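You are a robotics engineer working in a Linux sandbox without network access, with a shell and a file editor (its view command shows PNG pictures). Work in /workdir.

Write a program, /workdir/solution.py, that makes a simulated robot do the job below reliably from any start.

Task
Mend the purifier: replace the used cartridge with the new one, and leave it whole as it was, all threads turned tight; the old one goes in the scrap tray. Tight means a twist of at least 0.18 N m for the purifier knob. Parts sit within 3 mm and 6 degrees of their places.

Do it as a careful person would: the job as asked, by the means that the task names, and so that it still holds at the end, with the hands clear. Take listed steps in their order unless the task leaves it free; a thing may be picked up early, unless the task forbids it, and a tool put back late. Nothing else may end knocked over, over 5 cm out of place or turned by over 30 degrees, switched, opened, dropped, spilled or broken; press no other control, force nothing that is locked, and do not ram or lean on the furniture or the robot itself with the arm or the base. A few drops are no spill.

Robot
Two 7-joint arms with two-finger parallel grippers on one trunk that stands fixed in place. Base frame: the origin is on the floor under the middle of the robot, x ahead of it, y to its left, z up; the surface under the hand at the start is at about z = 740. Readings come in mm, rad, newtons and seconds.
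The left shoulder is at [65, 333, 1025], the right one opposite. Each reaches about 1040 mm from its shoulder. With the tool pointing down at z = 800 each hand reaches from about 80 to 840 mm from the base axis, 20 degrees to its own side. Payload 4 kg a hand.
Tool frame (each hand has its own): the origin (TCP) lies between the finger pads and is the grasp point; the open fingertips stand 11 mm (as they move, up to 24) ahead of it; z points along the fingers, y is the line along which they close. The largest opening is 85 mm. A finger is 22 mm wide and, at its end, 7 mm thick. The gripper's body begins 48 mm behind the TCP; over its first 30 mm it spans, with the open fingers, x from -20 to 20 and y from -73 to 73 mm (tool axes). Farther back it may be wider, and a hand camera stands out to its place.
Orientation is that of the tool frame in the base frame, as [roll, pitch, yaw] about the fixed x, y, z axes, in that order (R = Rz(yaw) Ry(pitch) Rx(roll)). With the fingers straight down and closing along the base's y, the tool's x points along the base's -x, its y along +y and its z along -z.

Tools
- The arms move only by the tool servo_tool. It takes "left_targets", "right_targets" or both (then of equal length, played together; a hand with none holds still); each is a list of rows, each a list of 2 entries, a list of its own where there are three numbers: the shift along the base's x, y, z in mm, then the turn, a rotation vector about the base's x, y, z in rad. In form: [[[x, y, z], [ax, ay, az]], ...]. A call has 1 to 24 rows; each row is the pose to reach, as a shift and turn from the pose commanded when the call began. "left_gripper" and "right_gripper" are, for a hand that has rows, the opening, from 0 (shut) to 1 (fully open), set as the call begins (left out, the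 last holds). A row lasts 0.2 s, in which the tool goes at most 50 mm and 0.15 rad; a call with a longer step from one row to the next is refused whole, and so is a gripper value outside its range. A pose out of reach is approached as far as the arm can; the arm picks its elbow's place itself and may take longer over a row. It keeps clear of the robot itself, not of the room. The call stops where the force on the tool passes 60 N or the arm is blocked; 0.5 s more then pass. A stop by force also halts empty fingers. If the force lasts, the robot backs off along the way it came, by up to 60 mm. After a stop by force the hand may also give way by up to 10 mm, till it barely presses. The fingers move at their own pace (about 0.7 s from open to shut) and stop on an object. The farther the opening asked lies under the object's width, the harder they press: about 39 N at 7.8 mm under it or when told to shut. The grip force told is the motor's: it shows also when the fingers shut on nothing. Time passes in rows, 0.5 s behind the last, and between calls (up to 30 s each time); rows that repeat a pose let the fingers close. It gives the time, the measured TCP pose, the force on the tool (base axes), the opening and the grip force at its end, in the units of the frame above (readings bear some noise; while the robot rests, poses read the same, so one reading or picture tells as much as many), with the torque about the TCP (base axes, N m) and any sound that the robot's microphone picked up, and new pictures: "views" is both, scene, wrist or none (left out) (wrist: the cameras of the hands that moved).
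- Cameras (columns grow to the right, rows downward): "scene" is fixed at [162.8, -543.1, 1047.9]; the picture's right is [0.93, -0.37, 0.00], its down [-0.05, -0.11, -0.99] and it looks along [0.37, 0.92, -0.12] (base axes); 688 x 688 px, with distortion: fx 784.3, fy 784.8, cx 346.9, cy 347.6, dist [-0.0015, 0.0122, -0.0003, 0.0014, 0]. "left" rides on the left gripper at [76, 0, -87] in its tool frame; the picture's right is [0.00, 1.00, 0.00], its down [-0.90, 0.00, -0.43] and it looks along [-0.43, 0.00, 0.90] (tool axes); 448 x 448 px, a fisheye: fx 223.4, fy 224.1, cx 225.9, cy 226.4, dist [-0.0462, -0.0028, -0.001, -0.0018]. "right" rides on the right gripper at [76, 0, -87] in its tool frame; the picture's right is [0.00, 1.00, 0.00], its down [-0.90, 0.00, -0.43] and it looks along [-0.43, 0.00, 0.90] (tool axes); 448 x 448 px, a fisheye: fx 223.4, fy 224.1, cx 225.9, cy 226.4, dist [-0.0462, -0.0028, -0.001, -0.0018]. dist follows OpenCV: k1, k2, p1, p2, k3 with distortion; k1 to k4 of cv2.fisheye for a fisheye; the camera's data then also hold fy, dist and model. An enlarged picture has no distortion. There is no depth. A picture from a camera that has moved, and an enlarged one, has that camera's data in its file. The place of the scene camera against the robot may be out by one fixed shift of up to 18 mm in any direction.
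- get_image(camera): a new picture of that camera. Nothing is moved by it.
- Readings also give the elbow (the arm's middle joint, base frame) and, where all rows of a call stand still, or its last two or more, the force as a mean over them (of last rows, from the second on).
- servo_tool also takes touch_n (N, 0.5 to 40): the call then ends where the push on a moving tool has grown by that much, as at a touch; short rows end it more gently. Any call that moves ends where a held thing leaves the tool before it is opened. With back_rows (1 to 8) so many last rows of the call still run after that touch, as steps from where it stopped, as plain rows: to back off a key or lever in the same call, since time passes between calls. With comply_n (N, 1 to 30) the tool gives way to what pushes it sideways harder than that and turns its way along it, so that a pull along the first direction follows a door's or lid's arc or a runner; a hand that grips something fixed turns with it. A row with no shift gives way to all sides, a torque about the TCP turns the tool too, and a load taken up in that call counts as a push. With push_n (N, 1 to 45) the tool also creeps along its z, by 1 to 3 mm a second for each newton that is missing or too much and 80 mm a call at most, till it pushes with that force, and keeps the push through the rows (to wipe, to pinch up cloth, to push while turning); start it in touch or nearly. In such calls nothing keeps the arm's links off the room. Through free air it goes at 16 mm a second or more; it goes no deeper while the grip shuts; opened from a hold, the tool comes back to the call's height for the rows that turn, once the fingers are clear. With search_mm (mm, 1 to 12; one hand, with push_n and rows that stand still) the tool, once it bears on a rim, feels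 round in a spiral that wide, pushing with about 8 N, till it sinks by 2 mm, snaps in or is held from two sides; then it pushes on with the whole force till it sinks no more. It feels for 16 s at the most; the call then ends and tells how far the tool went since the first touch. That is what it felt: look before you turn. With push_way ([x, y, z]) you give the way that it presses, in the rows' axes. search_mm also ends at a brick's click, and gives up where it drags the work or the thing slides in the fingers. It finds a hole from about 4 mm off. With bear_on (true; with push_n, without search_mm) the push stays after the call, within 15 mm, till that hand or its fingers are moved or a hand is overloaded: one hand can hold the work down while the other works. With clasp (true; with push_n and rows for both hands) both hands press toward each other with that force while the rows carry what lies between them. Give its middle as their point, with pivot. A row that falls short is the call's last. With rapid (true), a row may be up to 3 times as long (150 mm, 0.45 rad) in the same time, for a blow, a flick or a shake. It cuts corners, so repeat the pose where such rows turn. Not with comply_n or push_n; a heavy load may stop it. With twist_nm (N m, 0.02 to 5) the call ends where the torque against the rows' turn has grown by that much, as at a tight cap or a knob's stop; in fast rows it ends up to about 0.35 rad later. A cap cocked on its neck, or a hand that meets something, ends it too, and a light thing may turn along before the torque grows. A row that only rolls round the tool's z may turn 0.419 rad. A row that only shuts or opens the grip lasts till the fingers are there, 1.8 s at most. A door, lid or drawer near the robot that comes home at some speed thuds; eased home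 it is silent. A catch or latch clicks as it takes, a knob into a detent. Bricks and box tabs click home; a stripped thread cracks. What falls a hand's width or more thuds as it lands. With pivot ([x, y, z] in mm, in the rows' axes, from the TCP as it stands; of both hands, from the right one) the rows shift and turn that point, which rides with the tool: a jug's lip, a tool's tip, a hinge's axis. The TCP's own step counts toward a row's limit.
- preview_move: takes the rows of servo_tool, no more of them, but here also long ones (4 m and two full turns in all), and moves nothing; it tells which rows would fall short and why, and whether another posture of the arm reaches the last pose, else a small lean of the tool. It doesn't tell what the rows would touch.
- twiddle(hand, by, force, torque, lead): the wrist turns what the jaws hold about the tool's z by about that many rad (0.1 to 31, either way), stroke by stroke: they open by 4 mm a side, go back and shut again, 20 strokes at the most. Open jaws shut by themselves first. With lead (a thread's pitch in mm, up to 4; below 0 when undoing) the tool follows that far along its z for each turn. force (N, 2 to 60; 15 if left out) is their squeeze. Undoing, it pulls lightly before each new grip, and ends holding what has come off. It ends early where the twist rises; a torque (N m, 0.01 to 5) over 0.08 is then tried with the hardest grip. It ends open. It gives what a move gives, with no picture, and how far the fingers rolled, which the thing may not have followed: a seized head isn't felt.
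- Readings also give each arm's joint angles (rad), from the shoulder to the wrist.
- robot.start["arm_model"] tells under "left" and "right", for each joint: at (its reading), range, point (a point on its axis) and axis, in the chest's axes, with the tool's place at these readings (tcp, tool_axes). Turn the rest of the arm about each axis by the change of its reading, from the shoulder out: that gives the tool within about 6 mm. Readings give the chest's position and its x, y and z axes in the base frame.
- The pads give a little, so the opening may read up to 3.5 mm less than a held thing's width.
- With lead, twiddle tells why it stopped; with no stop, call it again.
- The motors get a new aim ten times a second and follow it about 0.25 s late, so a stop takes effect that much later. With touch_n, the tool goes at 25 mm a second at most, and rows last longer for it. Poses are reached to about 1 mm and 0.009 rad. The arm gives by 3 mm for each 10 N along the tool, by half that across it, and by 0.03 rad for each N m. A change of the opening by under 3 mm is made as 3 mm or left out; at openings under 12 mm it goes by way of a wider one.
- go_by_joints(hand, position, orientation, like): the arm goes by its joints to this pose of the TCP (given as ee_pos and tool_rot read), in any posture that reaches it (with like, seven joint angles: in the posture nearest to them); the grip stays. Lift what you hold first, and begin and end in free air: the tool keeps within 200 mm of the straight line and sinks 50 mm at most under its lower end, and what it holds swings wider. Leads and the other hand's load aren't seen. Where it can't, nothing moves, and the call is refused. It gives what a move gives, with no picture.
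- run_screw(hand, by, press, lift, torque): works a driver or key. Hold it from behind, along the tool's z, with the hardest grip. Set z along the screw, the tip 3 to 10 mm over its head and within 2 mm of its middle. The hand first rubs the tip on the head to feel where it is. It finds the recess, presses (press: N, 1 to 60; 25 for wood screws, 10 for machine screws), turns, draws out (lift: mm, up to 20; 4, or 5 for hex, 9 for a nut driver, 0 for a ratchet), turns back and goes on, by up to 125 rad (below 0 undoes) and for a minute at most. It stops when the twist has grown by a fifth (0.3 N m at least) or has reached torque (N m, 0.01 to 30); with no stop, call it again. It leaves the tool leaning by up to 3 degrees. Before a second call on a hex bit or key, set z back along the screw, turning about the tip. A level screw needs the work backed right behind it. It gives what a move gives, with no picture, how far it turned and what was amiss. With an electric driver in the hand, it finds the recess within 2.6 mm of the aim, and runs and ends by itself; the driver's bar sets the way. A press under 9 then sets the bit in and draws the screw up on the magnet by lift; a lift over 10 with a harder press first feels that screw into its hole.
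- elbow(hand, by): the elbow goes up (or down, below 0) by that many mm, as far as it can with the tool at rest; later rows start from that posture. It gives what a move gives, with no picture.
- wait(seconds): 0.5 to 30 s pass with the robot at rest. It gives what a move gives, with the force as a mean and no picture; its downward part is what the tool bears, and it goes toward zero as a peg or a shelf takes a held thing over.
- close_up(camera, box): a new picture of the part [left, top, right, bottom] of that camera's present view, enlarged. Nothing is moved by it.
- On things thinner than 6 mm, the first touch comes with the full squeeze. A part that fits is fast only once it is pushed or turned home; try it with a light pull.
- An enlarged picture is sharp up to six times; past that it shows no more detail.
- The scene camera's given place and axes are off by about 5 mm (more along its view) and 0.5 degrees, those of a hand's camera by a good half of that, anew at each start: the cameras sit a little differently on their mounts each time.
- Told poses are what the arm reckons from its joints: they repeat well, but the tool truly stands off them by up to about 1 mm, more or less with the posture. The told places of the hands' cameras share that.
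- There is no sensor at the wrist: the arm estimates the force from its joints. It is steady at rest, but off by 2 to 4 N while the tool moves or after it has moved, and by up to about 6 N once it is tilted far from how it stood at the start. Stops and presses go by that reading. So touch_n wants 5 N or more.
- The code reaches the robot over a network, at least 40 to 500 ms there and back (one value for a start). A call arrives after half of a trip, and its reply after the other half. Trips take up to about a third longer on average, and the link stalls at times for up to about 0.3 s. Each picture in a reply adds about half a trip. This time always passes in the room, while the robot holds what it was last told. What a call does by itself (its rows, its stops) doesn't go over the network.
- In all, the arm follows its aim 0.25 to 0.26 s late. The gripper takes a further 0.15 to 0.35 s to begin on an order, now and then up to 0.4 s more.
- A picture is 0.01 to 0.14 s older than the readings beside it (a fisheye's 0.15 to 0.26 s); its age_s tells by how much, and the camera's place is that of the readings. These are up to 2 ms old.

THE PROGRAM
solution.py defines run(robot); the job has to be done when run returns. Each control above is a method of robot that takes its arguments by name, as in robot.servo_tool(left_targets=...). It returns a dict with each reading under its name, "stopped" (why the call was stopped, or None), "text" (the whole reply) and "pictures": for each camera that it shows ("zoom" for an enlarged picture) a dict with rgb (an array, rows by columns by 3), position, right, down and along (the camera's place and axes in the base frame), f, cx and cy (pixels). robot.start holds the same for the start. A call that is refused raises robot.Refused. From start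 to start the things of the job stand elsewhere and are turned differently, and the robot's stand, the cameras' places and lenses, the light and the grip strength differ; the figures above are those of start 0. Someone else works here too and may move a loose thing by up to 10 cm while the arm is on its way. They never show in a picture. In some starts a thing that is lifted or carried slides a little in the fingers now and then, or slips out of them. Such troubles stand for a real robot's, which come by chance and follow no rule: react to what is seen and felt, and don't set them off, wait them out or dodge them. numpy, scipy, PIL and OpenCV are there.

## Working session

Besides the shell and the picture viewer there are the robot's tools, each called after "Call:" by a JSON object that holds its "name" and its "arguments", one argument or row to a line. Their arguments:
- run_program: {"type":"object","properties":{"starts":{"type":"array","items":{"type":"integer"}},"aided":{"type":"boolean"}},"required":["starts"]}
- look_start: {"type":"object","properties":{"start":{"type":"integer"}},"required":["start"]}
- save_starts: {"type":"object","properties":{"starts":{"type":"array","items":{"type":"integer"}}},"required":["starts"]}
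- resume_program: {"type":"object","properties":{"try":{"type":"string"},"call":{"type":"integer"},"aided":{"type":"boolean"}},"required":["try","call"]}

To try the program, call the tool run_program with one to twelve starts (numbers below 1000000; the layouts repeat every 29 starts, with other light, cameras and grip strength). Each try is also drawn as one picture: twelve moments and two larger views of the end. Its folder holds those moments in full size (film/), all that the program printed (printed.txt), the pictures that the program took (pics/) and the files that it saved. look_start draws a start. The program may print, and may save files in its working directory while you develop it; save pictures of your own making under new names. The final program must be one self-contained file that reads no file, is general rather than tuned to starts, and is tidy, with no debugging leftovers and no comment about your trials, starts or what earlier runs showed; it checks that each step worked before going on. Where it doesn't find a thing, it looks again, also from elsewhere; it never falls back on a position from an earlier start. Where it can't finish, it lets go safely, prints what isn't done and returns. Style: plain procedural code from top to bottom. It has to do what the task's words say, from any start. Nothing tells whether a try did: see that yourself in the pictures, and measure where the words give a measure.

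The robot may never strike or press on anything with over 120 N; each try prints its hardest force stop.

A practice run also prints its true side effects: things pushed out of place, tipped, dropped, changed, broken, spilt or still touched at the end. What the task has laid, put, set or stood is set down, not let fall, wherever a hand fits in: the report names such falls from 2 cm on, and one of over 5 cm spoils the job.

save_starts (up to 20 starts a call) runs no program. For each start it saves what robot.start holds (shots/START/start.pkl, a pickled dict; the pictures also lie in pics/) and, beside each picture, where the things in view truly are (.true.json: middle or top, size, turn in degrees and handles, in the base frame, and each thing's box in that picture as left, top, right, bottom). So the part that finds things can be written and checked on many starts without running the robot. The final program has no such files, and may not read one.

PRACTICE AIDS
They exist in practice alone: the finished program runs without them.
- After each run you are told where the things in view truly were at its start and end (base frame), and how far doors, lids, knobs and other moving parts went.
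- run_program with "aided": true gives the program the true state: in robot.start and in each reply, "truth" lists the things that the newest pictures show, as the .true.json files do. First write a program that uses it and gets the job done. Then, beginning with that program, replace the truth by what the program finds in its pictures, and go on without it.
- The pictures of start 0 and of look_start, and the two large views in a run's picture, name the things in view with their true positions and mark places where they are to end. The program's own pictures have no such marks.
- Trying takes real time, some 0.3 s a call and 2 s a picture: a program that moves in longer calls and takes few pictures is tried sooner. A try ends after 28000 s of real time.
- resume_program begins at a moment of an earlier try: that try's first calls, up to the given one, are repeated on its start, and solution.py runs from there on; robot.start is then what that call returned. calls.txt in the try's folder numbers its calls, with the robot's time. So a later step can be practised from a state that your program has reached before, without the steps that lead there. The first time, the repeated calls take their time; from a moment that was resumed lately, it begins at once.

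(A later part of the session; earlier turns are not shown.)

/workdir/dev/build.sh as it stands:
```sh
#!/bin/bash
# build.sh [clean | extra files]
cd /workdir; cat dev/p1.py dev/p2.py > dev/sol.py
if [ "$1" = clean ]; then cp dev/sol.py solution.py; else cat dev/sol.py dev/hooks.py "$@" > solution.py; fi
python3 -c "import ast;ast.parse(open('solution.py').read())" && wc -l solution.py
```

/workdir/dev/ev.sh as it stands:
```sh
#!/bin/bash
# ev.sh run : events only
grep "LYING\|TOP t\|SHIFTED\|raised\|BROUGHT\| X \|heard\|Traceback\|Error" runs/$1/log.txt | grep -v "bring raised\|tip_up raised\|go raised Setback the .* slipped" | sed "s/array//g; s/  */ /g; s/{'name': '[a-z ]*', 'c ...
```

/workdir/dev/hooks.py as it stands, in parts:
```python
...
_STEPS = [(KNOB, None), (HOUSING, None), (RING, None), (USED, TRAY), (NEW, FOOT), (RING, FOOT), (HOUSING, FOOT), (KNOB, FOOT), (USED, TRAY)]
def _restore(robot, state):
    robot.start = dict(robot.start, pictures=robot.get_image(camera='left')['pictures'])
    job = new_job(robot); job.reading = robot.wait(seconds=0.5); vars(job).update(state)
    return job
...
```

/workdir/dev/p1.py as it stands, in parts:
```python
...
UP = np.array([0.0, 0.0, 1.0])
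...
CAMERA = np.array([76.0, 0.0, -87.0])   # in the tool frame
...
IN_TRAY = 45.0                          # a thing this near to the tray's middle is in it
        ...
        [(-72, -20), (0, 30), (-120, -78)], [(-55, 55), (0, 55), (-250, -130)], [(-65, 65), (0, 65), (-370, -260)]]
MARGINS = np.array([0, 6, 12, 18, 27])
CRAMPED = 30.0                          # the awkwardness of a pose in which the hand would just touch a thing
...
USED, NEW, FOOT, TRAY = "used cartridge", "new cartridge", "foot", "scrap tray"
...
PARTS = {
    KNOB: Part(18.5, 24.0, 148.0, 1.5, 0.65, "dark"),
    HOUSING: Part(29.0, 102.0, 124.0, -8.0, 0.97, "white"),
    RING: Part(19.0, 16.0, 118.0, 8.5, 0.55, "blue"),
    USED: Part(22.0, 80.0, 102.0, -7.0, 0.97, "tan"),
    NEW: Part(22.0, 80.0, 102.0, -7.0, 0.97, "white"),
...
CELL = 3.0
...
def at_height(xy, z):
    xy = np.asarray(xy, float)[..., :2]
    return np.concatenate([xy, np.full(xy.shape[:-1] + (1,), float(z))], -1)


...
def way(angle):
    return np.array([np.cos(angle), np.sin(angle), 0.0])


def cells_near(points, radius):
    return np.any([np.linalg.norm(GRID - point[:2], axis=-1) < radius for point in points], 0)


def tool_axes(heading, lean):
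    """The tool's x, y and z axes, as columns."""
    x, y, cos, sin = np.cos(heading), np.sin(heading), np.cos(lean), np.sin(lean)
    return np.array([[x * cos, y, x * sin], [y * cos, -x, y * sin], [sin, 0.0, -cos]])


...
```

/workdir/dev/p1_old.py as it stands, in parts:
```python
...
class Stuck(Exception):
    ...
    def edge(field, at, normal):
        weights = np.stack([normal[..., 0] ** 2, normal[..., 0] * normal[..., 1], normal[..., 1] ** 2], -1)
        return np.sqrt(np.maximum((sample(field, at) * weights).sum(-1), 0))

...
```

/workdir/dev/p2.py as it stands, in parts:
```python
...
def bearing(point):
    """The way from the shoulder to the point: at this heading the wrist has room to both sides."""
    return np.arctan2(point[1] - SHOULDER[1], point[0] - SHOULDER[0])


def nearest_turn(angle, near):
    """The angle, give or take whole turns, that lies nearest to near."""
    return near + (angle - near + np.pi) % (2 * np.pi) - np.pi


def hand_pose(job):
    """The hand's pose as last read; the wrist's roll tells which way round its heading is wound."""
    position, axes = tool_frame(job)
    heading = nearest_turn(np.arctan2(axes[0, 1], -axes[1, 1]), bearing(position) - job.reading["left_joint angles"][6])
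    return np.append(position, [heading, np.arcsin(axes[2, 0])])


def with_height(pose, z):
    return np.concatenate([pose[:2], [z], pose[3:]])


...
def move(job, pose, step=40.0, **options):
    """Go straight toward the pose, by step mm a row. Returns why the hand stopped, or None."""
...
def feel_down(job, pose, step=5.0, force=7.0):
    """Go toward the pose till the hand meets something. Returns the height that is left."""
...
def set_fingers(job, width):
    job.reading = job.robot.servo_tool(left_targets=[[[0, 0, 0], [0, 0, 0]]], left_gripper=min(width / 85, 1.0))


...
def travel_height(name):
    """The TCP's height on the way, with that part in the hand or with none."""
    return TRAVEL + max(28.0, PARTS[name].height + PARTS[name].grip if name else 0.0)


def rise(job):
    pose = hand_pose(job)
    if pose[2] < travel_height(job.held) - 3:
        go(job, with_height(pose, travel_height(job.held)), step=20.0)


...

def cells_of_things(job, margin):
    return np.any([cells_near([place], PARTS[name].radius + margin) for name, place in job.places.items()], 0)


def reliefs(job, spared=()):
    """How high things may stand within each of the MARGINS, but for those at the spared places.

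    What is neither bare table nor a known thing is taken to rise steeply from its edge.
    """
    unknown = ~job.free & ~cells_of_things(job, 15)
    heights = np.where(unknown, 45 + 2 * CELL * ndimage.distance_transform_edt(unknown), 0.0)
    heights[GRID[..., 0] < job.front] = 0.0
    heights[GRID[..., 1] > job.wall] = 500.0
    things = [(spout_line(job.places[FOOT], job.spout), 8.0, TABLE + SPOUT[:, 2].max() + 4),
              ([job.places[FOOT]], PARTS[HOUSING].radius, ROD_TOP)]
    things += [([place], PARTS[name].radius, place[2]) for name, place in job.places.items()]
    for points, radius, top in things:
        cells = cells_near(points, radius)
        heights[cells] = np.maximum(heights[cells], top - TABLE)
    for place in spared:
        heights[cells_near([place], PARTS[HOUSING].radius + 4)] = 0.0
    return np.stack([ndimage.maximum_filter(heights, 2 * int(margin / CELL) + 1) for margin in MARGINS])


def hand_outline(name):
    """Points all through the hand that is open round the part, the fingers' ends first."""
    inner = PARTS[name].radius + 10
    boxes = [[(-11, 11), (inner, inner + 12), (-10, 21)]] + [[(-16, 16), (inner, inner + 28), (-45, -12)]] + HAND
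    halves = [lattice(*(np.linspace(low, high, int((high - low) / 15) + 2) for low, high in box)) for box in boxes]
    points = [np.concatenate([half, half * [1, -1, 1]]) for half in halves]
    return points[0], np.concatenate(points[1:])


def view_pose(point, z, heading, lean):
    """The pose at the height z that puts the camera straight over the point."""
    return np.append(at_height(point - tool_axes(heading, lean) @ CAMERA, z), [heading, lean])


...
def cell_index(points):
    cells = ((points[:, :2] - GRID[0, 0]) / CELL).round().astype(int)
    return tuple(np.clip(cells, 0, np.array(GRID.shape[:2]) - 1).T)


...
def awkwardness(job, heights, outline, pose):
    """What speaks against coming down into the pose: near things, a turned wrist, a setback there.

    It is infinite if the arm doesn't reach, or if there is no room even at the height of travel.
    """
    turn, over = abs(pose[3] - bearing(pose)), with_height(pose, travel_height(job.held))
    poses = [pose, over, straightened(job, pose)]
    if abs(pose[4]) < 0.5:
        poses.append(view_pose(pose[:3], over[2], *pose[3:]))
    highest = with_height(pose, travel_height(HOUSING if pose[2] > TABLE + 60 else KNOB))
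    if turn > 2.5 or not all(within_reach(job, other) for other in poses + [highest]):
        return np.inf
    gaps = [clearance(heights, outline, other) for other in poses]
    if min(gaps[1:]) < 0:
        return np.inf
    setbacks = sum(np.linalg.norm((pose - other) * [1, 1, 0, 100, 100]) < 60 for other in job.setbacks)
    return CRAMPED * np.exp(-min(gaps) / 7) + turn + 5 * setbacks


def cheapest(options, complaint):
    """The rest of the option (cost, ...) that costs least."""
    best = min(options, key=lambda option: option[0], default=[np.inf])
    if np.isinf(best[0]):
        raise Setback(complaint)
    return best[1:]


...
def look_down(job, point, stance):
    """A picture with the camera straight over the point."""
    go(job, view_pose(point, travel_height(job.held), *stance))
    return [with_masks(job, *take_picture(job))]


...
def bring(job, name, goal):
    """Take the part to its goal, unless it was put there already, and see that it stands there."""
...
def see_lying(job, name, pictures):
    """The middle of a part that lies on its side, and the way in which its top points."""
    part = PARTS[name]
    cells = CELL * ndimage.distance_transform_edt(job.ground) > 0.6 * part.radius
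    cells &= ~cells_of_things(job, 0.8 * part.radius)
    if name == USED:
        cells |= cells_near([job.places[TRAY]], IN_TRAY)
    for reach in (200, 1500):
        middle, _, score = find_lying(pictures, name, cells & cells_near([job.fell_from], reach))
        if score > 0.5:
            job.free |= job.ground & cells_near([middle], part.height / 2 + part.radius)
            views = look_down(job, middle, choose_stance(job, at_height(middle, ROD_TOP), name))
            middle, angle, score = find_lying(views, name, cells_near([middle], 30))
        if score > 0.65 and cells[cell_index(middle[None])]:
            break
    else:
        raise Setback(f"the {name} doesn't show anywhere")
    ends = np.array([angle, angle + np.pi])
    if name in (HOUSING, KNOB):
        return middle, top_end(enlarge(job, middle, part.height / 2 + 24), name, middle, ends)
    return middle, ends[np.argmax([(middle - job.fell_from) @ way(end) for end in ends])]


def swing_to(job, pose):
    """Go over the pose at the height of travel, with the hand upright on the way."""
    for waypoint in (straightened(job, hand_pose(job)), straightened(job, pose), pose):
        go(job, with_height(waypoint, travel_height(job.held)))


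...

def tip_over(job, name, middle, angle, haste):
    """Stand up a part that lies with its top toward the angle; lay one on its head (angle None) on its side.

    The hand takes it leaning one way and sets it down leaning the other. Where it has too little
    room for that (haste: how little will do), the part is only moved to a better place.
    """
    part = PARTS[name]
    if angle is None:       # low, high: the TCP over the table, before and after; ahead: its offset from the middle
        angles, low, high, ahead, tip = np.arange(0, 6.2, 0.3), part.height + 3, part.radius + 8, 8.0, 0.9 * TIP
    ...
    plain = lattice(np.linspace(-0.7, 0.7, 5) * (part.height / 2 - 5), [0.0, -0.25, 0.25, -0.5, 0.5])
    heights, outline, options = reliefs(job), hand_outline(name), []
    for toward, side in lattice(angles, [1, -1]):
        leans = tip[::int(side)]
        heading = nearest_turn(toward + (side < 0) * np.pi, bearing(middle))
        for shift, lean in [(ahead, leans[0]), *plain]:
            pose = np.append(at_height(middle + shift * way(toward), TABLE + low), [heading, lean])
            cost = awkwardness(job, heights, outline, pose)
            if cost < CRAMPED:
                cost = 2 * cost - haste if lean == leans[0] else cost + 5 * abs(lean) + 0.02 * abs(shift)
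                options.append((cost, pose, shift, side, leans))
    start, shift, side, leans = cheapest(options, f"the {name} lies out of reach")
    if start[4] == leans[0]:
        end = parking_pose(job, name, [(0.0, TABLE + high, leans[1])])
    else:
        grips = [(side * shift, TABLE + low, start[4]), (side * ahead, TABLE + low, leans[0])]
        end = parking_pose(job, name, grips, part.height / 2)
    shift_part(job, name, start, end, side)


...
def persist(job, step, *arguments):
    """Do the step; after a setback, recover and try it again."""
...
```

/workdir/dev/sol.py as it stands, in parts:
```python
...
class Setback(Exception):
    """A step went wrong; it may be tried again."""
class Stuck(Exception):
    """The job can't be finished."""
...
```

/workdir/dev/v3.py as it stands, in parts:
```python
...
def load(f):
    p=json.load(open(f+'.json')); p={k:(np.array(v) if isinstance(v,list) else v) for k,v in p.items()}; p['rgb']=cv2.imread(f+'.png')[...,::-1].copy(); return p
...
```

View /workdir/dev/a.png

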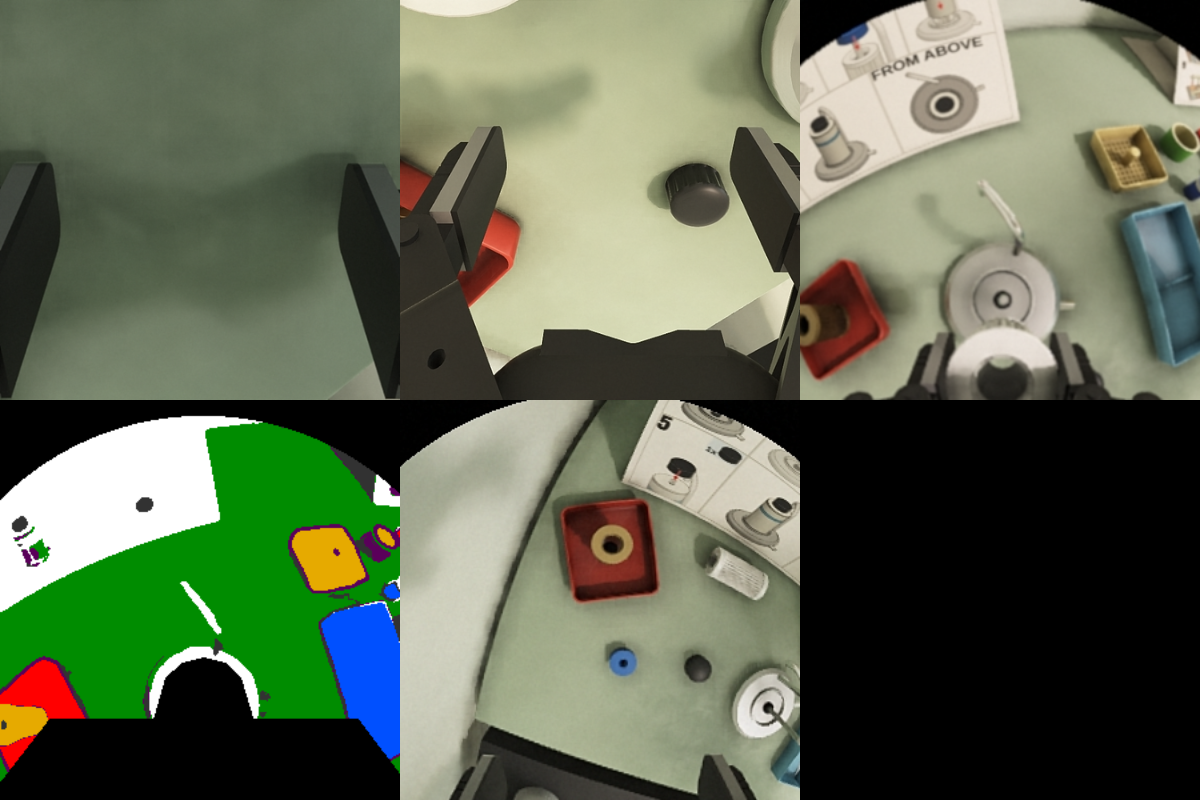

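```bash
cd /workdir; python3 - <<'E'
s=open('dev/p2.py').read()
def rep(a,b):
    global s
    assert s.count(a)==1,(s.count(a),a); s=s.replace(a,b)
rep('''def view_pose(point, z, heading, lean):
    """The pose at the height z that puts the camera straight over the point."""
    return np.append(at_height(point - tool_axes(heading, lean) @ CAMERA, z), [heading, lean])
''','''def view_pose(job, point, heading, lean):
    """The pose that puts the camera straight over the point; upright with a load, which would hide it."""
    stance = [heading, 0.0 if job.held else lean]
    return np.append(at_height(point - tool_axes(*stance) @ CAMERA, travel_height(job.held)), stance)
''')
rep("view_pose(pose[:3], over[2], *pose[3:])","view_pose(job, pose[:3], *pose[3:])")
rep("view_pose(point, travel_height(job.held), *stance)","view_pose(job, point, *stance)")
rep('''def cells_of_things(job, margin):
    return np.any([cells_near([place], PARTS[name].radius + margin) for name, place in job.places.items()], 0)
''','''def cells_of_things(job, margin, but=None):
    return np.any([cells_near([place], PARTS[name].radius + margin)
                   for name, place in job.places.items() if name != but], 0)
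''')
rep('''    What is neither bare table nor a known thing is taken to rise steeply from its edge.
''','''    What is neither bare table nor a known thing is taken to be a low box or, where it is wide, a steep slope.
''')
rep("np.where(unknown, 45 + 2 * CELL * ndimage.distance_transform_edt(unknown), 0.0)","np.where(unknown, np.maximum(45, 25 + 1.4 * CELL * ndimage.distance_transform_edt(unknown)), 0.0)")
rep('''    return np.stack([ndimage.maximum_filter(heights, 2 * int(margin / CELL) + 1) for margin in MARGINS])
''','''    return np.stack([(ndimage.maximum_filter if margin > 0 else ndimage.minimum_filter)
                     (heights, 2 * int(abs(margin) / CELL) + 1) for margin in MARGINS])
''')
rep('''def hand_outline(name):
    """Points all through the hand that is open round the part, the fingers' ends first."""
    inner = PARTS[name].radius + 10
''','''def hand_outline(name):
    """Points all through the hand that is open round the part, or else shut; the fingers' ends first."""
    inner = PARTS[name].radius + 10 if name else 0.0
''')
rep('''    cells = CELL * ndimage.distance_transform_edt(job.ground) > 0.6 * part.radius
    cells &= ~cells_of_things(job, 0.8 * part.radius)
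    if name == USED:
        cells |= cells_near([job.places[TRAY]], IN_TRAY)
''','''    cells = ndimage.binary_erosion(job.ground, iterations=2) & ~cells_of_things(job, 0.6 * part.radius, but=TRAY)
''')
rep("            if cost < CRAMPED:\n","            if cost < 2 * CRAMPED:\n")
rep('''    start, shift, side, leans = cheapest(options, f"the {name} lies out of reach")
''','''    if angle is not None and not options:
        return roll_aside(job, name, middle, angle)
    start, shift, side, leans = cheapest(options, f"the {name} lies out of reach")
''')
rep('''def tip_over(''','''def roll_aside(job, name, middle, angle):
    """Roll a lying part toward the side with more room, under the tips of the shut fingers."""
    room = ndimage.distance_transform_edt(job.free & ~cells_of_things(job, 0))
    toward = max(angle + np.pi * np.array([-0.5, 0.5]),
                 key=lambda side: room[cell_index(middle + np.outer([35, 50, 65], way(side)))].sum())
    point = middle - 6 * way(toward) + (PARTS[name].radius + 15) * UP
    heights, outline = reliefs(job), hand_outline(None)
    poses = [np.append(point, [nearest_turn(toward + turn, bearing(point)), 0.0]) for turn in np.arange(4) * np.pi / 2]
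    pose, = cheapest([(awkwardness(job, heights, outline, pose), pose) for pose in poses],
                     f"the {name} lies out of reach")
    set_fingers(job, 0.0)
    swing_to(job, pose)
    feel_down(job, with_height(pose, pose[2] + 15))
    feel_down(job, pose, step=1.5, force=5.0)
    move(job, hand_pose(job) + np.append(40 * way(toward), [0, 0]), step=4.0)
    rise(job)


def tip_over(''')
open('dev/p2.py','w').write(s)
s=open('dev/p1.py').read()
rep("MARGINS = np.array([0, 6, 12, 18, 27])","MARGINS = np.array([-6, 0, 6, 12, 18, 27])")
open('dev/p1.py','w').write(s)
E
python3 - <<'E'
import pickle
J=pickle.load(open('/workdir/runs/040_start30/jobs.pkl','rb')); print(list(J))
E
grep -n "slipped" runs/040_start30/log.txt | head -2 | cut -c1-120; grep "^13[0-9] " runs/040_start30/log.txt | grep servo | cut -c1-130 | tail -4; python3 - <<'E'
import json,glob
for f in glob.glob('/workdir/shots/1/pics/*.true.json'):
    t=json.load(open(f)); t=t if isinstance(t,list) else t.get('things',t)
    print([(x['name'],x.get('centre'),x.get('size'),x.get('tilt')) for x in t if x['name'] in('leaflet','scrap tray')])
E
```

```text
[28, 42, 58, 65, 80, 87, 102, 109, 126, 133]
173:134  442.4 go raised Setback the new cartridge slipped out of the fingers
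174:134  442.4 bring raised Setback the new cartridge slipped out of the fingers
135  444.5     servo 1 {'left_gripper': 1.0} [563.5, 280.5, 937.1] [3.136, -0.157, 0.002] F [0.2, 2.7, -1.3] Tz 0.12 w 85.0 0.0 j7
136  445.8     servo 3  [563.9, 280.5, 937.0] [3.14, -0.005, 0.0] F [-2.7, 2.0, -1.1] Tz 0.19 w 85.0 0.1 j7 0.188 el [278.0, 233.9
137  447.7     servo 6  [414.7, 250.5, 1060.0] [3.142, -0.002, 0.0] F [1.0, 2.1, 0.3] Tz -0.03 w 85.0 0.1 j7 -0.119 el [111.0, 293
139  450.1     servo 6  [574.5, 250.0, 1059.4] [3.142, 0.004, 0.0] F [-0.9, 2.5, 0.3] Tz 0.14 w 85.0 0.1 j7 0.072 el [262.1, 232.9
[('scrap tray', None, [124.0, 104.0], None), ('scrap tray', [517.0, 376.0, 755.0], [130.0, 110.0, 30.0], 0), ('leaflet', [715.0, 193.0, 873.0], [420.0, 193.0, 265.0], 0)]
[('scrap tray', None, [124.0, 104.0], None), ('scrap tray', [517.0, 376.0, 755.0], [130.0, 110.0, 30.0], 0), ('leaflet', [715.0, 193.0, 873.0], [420.0, 193.0, 265.0], 0)]
[('scrap tray', None, [124.0, 104.0], None), ('scrap tray', [517.0, 376.0, 755.0], [130.0, 110.0, 30.0], 0), ('leaflet', [715.0, 193.0, 873.0], [420.0, 193.0, 265.0], 0)]
```

```bash
cd /workdir; cat > dev/mk.py <<'E'
import sys,pickle,base64,zlib
run,key,step,fail=sys.argv[1],int(sys.argv[2]),int(sys.argv[3]),sys.argv[4]=='f'
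b=base64.b64encode(zlib.compress(pickle.load(open(f'/workdir/runs/{run}/jobs.pkl','rb'))[key])).decode()
n=int(sys.argv[5]) if len(sys.argv)>5 else 1
open('/workdir/dev/xr.py','w').write(f'''
def _run(robot):
    import base64, zlib
    job = _restore(robot, _pk.loads(zlib.decompress(base64.b64decode("{b}"))))
    job.free = job.ground & ~cells_of_things(job, 0)
    first = [{int(fail)}]
    def step(job, *a):
        if first and first.pop(): raise Setback('test')
        bring(job, *a)
    for a in _STEPS[{step}:{step+n}]: persist(job, step, *a)
''')
E
python3 dev/mk.py 040_start30 133 4 f; dev/build.sh dev/xr.py
```

```text
1282 solution.py
```

Call:
{"name": "resume_program", "arguments": {
  "try": "040_start30",
  "call": 134,
  "aided": true
}}

```text
start 30: the program ran to its end; ended at 740 s after 174 calls; force stops 0; side effects: none; picture: runs/041_start30/film.png
truly, at the start (base frame, mm): purifier foot middle [433.0, 46.0, 808.0], turned -78.0 degrees; new cartridge middle [564.0, 280.0, 780.0], turned -88.0 degrees; purifier housing middle [416.0, 50.0, 813.0], turned -78.0 degrees; purifier knob middle [416.0, 50.0, 876.0], turned -78.0 degrees; scrap tray top [517.0, 376.0, 744.0], turned 31.0 degrees; water basin middle [397.0, -115.0, 760.0], turned -90.0 degrees; scrap tray middle [517.0, 376.0, 755.0], turned 31.0 degrees; battery middle [507.0, -210.0, 765.0], turned -90.0 degrees; noodle strainer middle [569.0, -115.0, 761.0], turned -90.0 degrees; water pump middle [347.0, -245.0, 766.0], turned -90.0 degrees; battery cover middle [442.0, -245.0, 755.0], turned -90.0 degrees; leaflet middle [715.0, 193.0, 873.0], turned -89.0 degrees; battery middle [507.0, -280.0, 765.0], turned -90.0 degrees; dipping cup middle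 [582.0, -218.0, 762.0], turned -90.0 degrees
truly, at the end (base frame, mm): purifier foot middle [433.0, 46.0, 808.0], turned -78.0 degrees; new cartridge middle [416.0, 51.0, 802.0], turned -97.0 degrees; seal ring middle [382.0, 298.0, 748.0], turned -86.0 degrees; purifier housing middle [549.0, 0.0, 791.0], turned -113.0 degrees; purifier knob middle [417.0, 193.0, 752.0], turned 18.0 degrees; used cartridge middle [519.0, 377.0, 784.0], turned -46.0 degrees; scrap tray top [517.0, 376.0, 744.0], turned 31.0 degrees; water basin middle [397.0, -115.0, 760.0], turned -90.0 degrees; noodle strainer middle [569.0, -115.0, 761.0], turned -90.0 degrees; water pump middle [347.0, -245.0, 766.0], turned -90.0 degrees; battery middle [507.0, -210.0, 765.0], turned -90.0 degrees; battery cover middle [442.0, -245.0, 755.0], turned -90.0 degrees; battery middle [507.0, -280.0, 765.0], turned -90.0 degrees; dipping cup middle [582.0, -218.0, 762.0], turned -90.0 degrees; leaflet middle [715.0, 193.0, 873.0], turned -89.0 degrees; scrap tray middle [517.0, 376.0, 755.0], turned 31.0 degrees
Setback: test
Setback: the new cartridge slipped out of the fingers
```

```bash
cd /workdir; dev/ev.sh 041_start30; grep -c leant runs/041_start30/log.txt; grep TOUCH runs/041_start30/log.txt | cut -c1-150; python3 dev/mk.py 040_start85 133 4 n; dev/build.sh dev/xr.py
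```

```text
 21 462.2 locate raised Setback the new cartridge doesn't show where it was
 21 462.2 LYING new cartridge [567.41 209.71 762. ] -86 1.04  [568.0, 209.0, 762.0], 'yaw': 3.0, 'tilt': 90
 23 466.1 LYING new cartridge [567.9 209.62 762. ] -87 1.05  [568.0, 209.0, 762.0], 'yaw': 3.0, 'tilt': 90
 23 466.1 TOP toward -87
 40 515.2 SHIFTED new cartridge [567.9 209.62 770. -1.51 0. ] [549. 214. 770. -2.64 0. ]
 59 537.1 locate raised Setback the new cartridge doesn't show where it was
 59 537.1 LYING new cartridge [549.39 211.49 762. ] 28 1.05  [550.0, 212.0, 762.0], 'yaw': -61.0, 'tilt': 90
 61 540.8 LYING new cartridge [550.76 212.53 762. ] 29 1.05  [550.0, 212.0, 762.0], 'yaw': -61.0, 'tilt': 90
 61 540.8 TOP toward 209
 78 586.6 SHIFTED new cartridge [529.35 200.62 770. 0.51 0. ] [487. 211.57 770. 0.35 0. ]
 96 602.7 locate raised Setback the new cartridge doesn't show where it was
 96 602.7 LYING new cartridge [507.8 218.52 762. ] 19 1.05  [509.0, 219.0, 762.0], 'yaw': -70.0, 'tilt': 90
 98 606.1 LYING new cartridge [510.07 219.41 762. ] 21 1.05  [509.0, 219.0, 762.0], 'yaw': -70.0, 'tilt': 90
 98 606.1 TOP toward 201
115 654.8 SHIFTED new cartridge [486.67 210.62 770. 0.36 0.84] [549. 190. 805. 2.11 -0.68]
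174 739.1 BROUGHT new cartridge foot {'new cartridge': (([416., 51., 842.]), 0, -97.0)
0
 37  510.1     servo 24 {'touch_n': 7.0} [549.9, 213.6, 769.9] [-3.142, 0.0, -2.637] F [-1.8, 1.4, 0.5] Tz -0.03 w 42.5 26.6 j7 2.361 el [356.1, 276.0
 38  511.4     servo 5 {'touch_n': 7.0} [550.4, 213.2, 769.9] [-3.142, 0.0, -2.637] F [-1.6, 1.8, 1.5] Tz 0.02 w 42.5 27.1 j7 2.36 el [356.1, 276.0, 1
 75  581.5     servo 24 {'touch_n': 7.0} [486.4, 212.2, 769.9] [3.138, 0.002, 0.354] F [-0.3, 0.5, 1.4] Tz 0.04 w 42.8 27.9 j7 -0.204 el [307.2, 194.0
 76  582.8     servo 5 {'touch_n': 7.0} [486.5, 212.1, 769.9] [3.138, 0.002, 0.354] F [0.2, 1.4, 0.9] Tz 0.03 w 42.8 27.6 j7 -0.204 el [307.2, 194.0, 
112  649.9     servo 24 {'touch_n': 7.0} [548.5, 189.7, 806.7] [3.142, 0.676, 2.107] F [-2.2, 3.3, -0.1] Tz 0.03 w 42.5 24.9 j7 -0.644 el [348.9, 197.
113  651.2     servo 18 {'touch_n': 7.0} [548.8, 189.4, 806.5] [3.142, 0.676, 2.107] F [-2.4, 2.7, 1.3] Tz 0.1 w 42.5 25.0 j7 -0.644 el [348.9, 197.0,
168  732.9     servo 10 {'touch_n': 7.0} [416.0, 50.2, 835.2] [3.141, 0.002, -0.073] F [0.1, 1.3, 2.3] Tz 0.1 w 43.9 27.8 j7 -0.129 el [189.0, 103.0, 
169  734.4     servo 7 {'touch_n': 7.0} [416.0, 50.3, 835.2] [3.141, 0.002, -0.073] F [0.1, 0.9, 2.0] Tz 0.1 w 43.9 27.4 j7 -0.131 el [188.9, 104.0, 1
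1282 solution.py
```

Call:
{"name": "resume_program", "arguments": {
  "try": "040_start85",
  "call": 134,
  "aided": true
}}

```text
start 85: the program ran to its end; ended at 457 s after 19 calls; force stops 0; side effects: none; picture: runs/042_start85/film.png
truly, at the start (base frame, mm): purifier foot middle [652.0, 185.0, 808.0], turned -124.0 degrees; new cartridge middle [805.0, 353.0, 780.0], turned -108.0 degrees; purifier housing middle [644.0, 201.0, 813.0], turned -124.0 degrees; purifier knob middle [644.0, 201.0, 876.0], turned -124.0 degrees; scrap tray top [686.0, 413.0, 744.0], turned -77.0 degrees; water pump middle [547.0, -145.0, 766.0], turned -90.0 degrees; water basin middle [597.0, -15.0, 760.0], turned -90.0 degrees
truly, at the end (base frame, mm): purifier foot middle [652.0, 185.0, 808.0], turned -124.0 degrees; new cartridge middle [644.0, 201.0, 802.0], turned -161.0 degrees; seal ring middle [525.0, 391.0, 748.0], turned -103.0 degrees; purifier housing middle [516.0, 267.0, 791.0], turned -120.0 degrees; purifier knob middle [516.0, 135.0, 752.0], turned -68.0 degrees; used cartridge middle [686.0, 414.0, 784.0], turned -104.0 degrees; scrap tray top [686.0, 413.0, 744.0], turned -77.0 degrees; scrap tray middle [686.0, 413.0, 755.0], turned -77.0 degrees; water basin middle [597.0, -15.0, 760.0], turned -90.0 degrees; noodle strainer middle [769.0, -15.0, 761.0], turned -90.0 degrees; battery middle [707.0, -110.0, 765.0], turned -90.0 degrees; water pump middle [547.0, -145.0, 766.0], turned -90.0 degrees; leaflet middle [957.0, 316.0, 873.0], turned -89.0 degrees; battery cover middle [642.0, -145.0, 755.0], turned -90.0 degrees; dipping cup middle [782.0, -118.0, 762.0], turned -90.0 degrees
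```

```bash
cd /workdir; python3 dev/mk.py 040_start30 133 4 f; cat >> dev/xr.py <<'E'
_cnt = [0]
def tip_over(job, name, middle, angle, haste):
    _cnt[0] += 1
    if _cnt[0] == 3: raise Stuck('enough')
    roll_aside(job, name, middle, angle)
E
dev/build.sh dev/xr.py
```

```text
1287 solution.py
```

Call:
{"name": "resume_program", "arguments": {
  "try": "040_start30",
  "call": 134,
  "aided": true
}}

```text
start 30: the program ran to its end; ended at 552 s after 81 calls; force stops 0; side effects: none; picture: runs/043_start30/film.png
truly, at the start (base frame, mm): purifier foot middle [433.0, 46.0, 808.0], turned -78.0 degrees; new cartridge middle [564.0, 280.0, 780.0], turned -88.0 degrees; purifier housing middle [416.0, 50.0, 813.0], turned -78.0 degrees; purifier knob middle [416.0, 50.0, 876.0], turned -78.0 degrees; scrap tray top [517.0, 376.0, 744.0], turned 31.0 degrees; water basin middle [397.0, -115.0, 760.0], turned -90.0 degrees; scrap tray middle [517.0, 376.0, 755.0], turned 31.0 degrees; battery middle [507.0, -210.0, 765.0], turned -90.0 degrees; noodle strainer middle [569.0, -115.0, 761.0], turned -90.0 degrees; water pump middle [347.0, -245.0, 766.0], turned -90.0 degrees; battery cover middle [442.0, -245.0, 755.0], turned -90.0 degrees; leaflet middle [715.0, 193.0, 873.0], turned -89.0 degrees; battery middle [507.0, -280.0, 765.0], turned -90.0 degrees; dipping cup middle [582.0, -218.0, 762.0], turned -90.0 degrees
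truly, at the end (base frame, mm): purifier foot middle [433.0, 46.0, 808.0], turned -78.0 degrees; new cartridge middle [496.0, 205.0, 762.0], turned -177.0 degrees; seal ring middle [382.0, 298.0, 748.0], turned -86.0 degrees; purifier housing middle [549.0, 0.0, 791.0], turned -113.0 degrees; purifier knob middle [417.0, 193.0, 752.0], turned 18.0 degrees; used cartridge middle [519.0, 377.0, 784.0], turned -46.0 degrees; scrap tray top [517.0, 376.0, 744.0], turned 31.0 degrees; scrap tray middle [517.0, 376.0, 755.0], turned 31.0 degrees; leaflet middle [715.0, 193.0, 873.0], turned -89.0 degrees; battery cover middle [442.0, -245.0, 755.0], turned -90.0 degrees; water pump middle [347.0, -245.0, 766.0], turned -90.0 degrees; battery middle [507.0, -280.0, 765.0], turned -90.0 degrees; battery middle [507.0, -210.0, 765.0], turned -90.0 degrees; water basin middle [397.0, -115.0, 760.0], turned -90.0 degrees; pump spout middle [578.0, -286.0, 753.0], turned 80.0 degrees; dipping cup middle [582.0, -218.0, 762.0], turned -90.0 degrees
Setback: test
Traceback (most recent call last):
  File "solution.py", line 1258, in run
    try: _run(_Robot(robot))
         ~~~~^^^^^^^^^^^^^^^
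  File "solution.py", line 1282, in _run
    for a in _STEPS[4:5]: persist(job, step, *a)
                          ~~~~~~~^^^^^^^^^^^^^^^
  File "solution.py", line 1148, in persist
    recover(job, *arguments[:1])
    ~~~~~~~^^^^^^^^^^^^^^^^^^^^^
  File "solution.py", line 1139, in recover
    tip_over(job, name, middle, angle, haste)
    ~~~~~~~~^^^^^^^^^^^^^^^^^^^^^^^^^^^^^^^^^
  File "solution.py", line 1286, in tip_over
    if _cnt[0] == 3: raise Stuck('enough')
                     ^^^^^^^^^^^^^^^^^^^^^
<run_path>.Stuck: enough
```

```bash
cd /workdir; dev/ev.sh 043_start30 | grep LYING; grep -E "^ (2[4-9]|3[0-5]) " runs/043_start30/log.txt | grep -v "  match\|  fit\|raised" | sed 's/ Tz [-0-9.]* / /; s/array//g; s/  */ /g; s/ j7.*el [^]]*]//' | cut -c1-170
```

```text
 21 462.2 LYING new cartridge [567.4 210. 762. ] -87 1.05  [568.0, 209.0, 762.0], 'yaw': 3.0, 'tilt': 90
 23 466.0 LYING new cartridge [567.65 209.5 762. ] -86 1.05  [568.0, 209.0, 762.0], 'yaw': 3.0, 'tilt': 90
 50 507.7 LYING new cartridge [544.51 206.54 762. ] -86 1.04  [545.0, 208.0, 762.0], 'yaw': 3.0, 'tilt': 90
 52 511.3 LYING new cartridge [544.41 208.44 762. ] -86 1.05  [545.0, 208.0, 762.0], 'yaw': 3.0, 'tilt': 90
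 79 547.3 LYING new cartridge [495.44 205.8 762. ] -87 1.05  [496.0, 205.0, 762.0], 'yaw': -177.0, 'tilt': 90
 81 551.2 LYING new cartridge [496.47 205.54 762. ] -86 1.05  [496.0, 205.0, 762.0], 'yaw': -177.0, 'tilt': 90
 24 468.4 servo 1 {'left_gripper': 0.0} [494.1, 227.6, 924.9] [3.141, -0.002, -0.239] F [-1.1, 1.3, -1.1] w 0.0 22.7 
 25 469.5 servo 2 [494.1, 227.6, 924.9] [3.141, -0.002, -0.239] F [-1.1, 1.2, -1.1] w 0.0 22.1 
 26 472.8 servo 13 [573.0, 210.0, 924.6] [-3.14, 0.007, -1.504] F [-1.9, 0.4, 1.6] w 0.0 22.4 
 27 473.9 servo 2 [574.1, 210.6, 925.1] [-3.136, -0.002, -1.511] F [-1.3, 1.1, 1.1] w 0.0 22.3 
 28 479.4 servo 24 {'touch_n': 7.0} [573.1, 209.3, 814.4] [3.136, -0.005, -1.503] F [-0.6, 1.6, 1.5] w 0.0 22.7 
 29 482.2 servo 12 {'touch_n': 5.0} [574.2, 209.7, 806.4] [-3.136, -0.002, -1.503] F [-1.0, 2.1, 1.5] w 0.0 22.0 ['stopped in row 10 (left hand): TOUCH']
 30 483.6 servo 6 {'touch_n': 5.0} [574.1, 209.6, 806.4] [3.135, 0.003, -1.512] F [-0.9, 2.6, 1.2] w 0.0 22.5 ['stopped in row 4 (left hand): TOUCH']
 31 486.7 servo 12 [533.7, 207.3, 806.7] [-3.14, 0.005, -1.511] F [-0.1, 2.0, 0.9] w 0.0 22.6 
 32 488.9 servo 7 [533.6, 207.4, 925.2] [-3.14, 0.005, -1.511] F [-2.5, 2.0, -0.4] w 0.0 23.2 
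 33 489.9 servo 2 [533.6, 207.6, 924.9] [3.138, -0.005, -1.512] F [-2.7, 2.6, 0.5] w 0.0 22.7 
 34 494.4 servo 19 [414.6, 344.6, 1060.0] [3.141, 0.0, 0.405] F [-0.1, 2.6, -0.4] w 0.0 22.2 
```

```bash
cd /workdir; dev/build.sh; awk 'length>120{print FILENAME": "FNR": "length}' dev/p1.py dev/p2.py; python3 -m pyflakes dev/sol.py 2>&1 | head
```

```text
1272 solution.py
python3.13: No module named pyflakes
```

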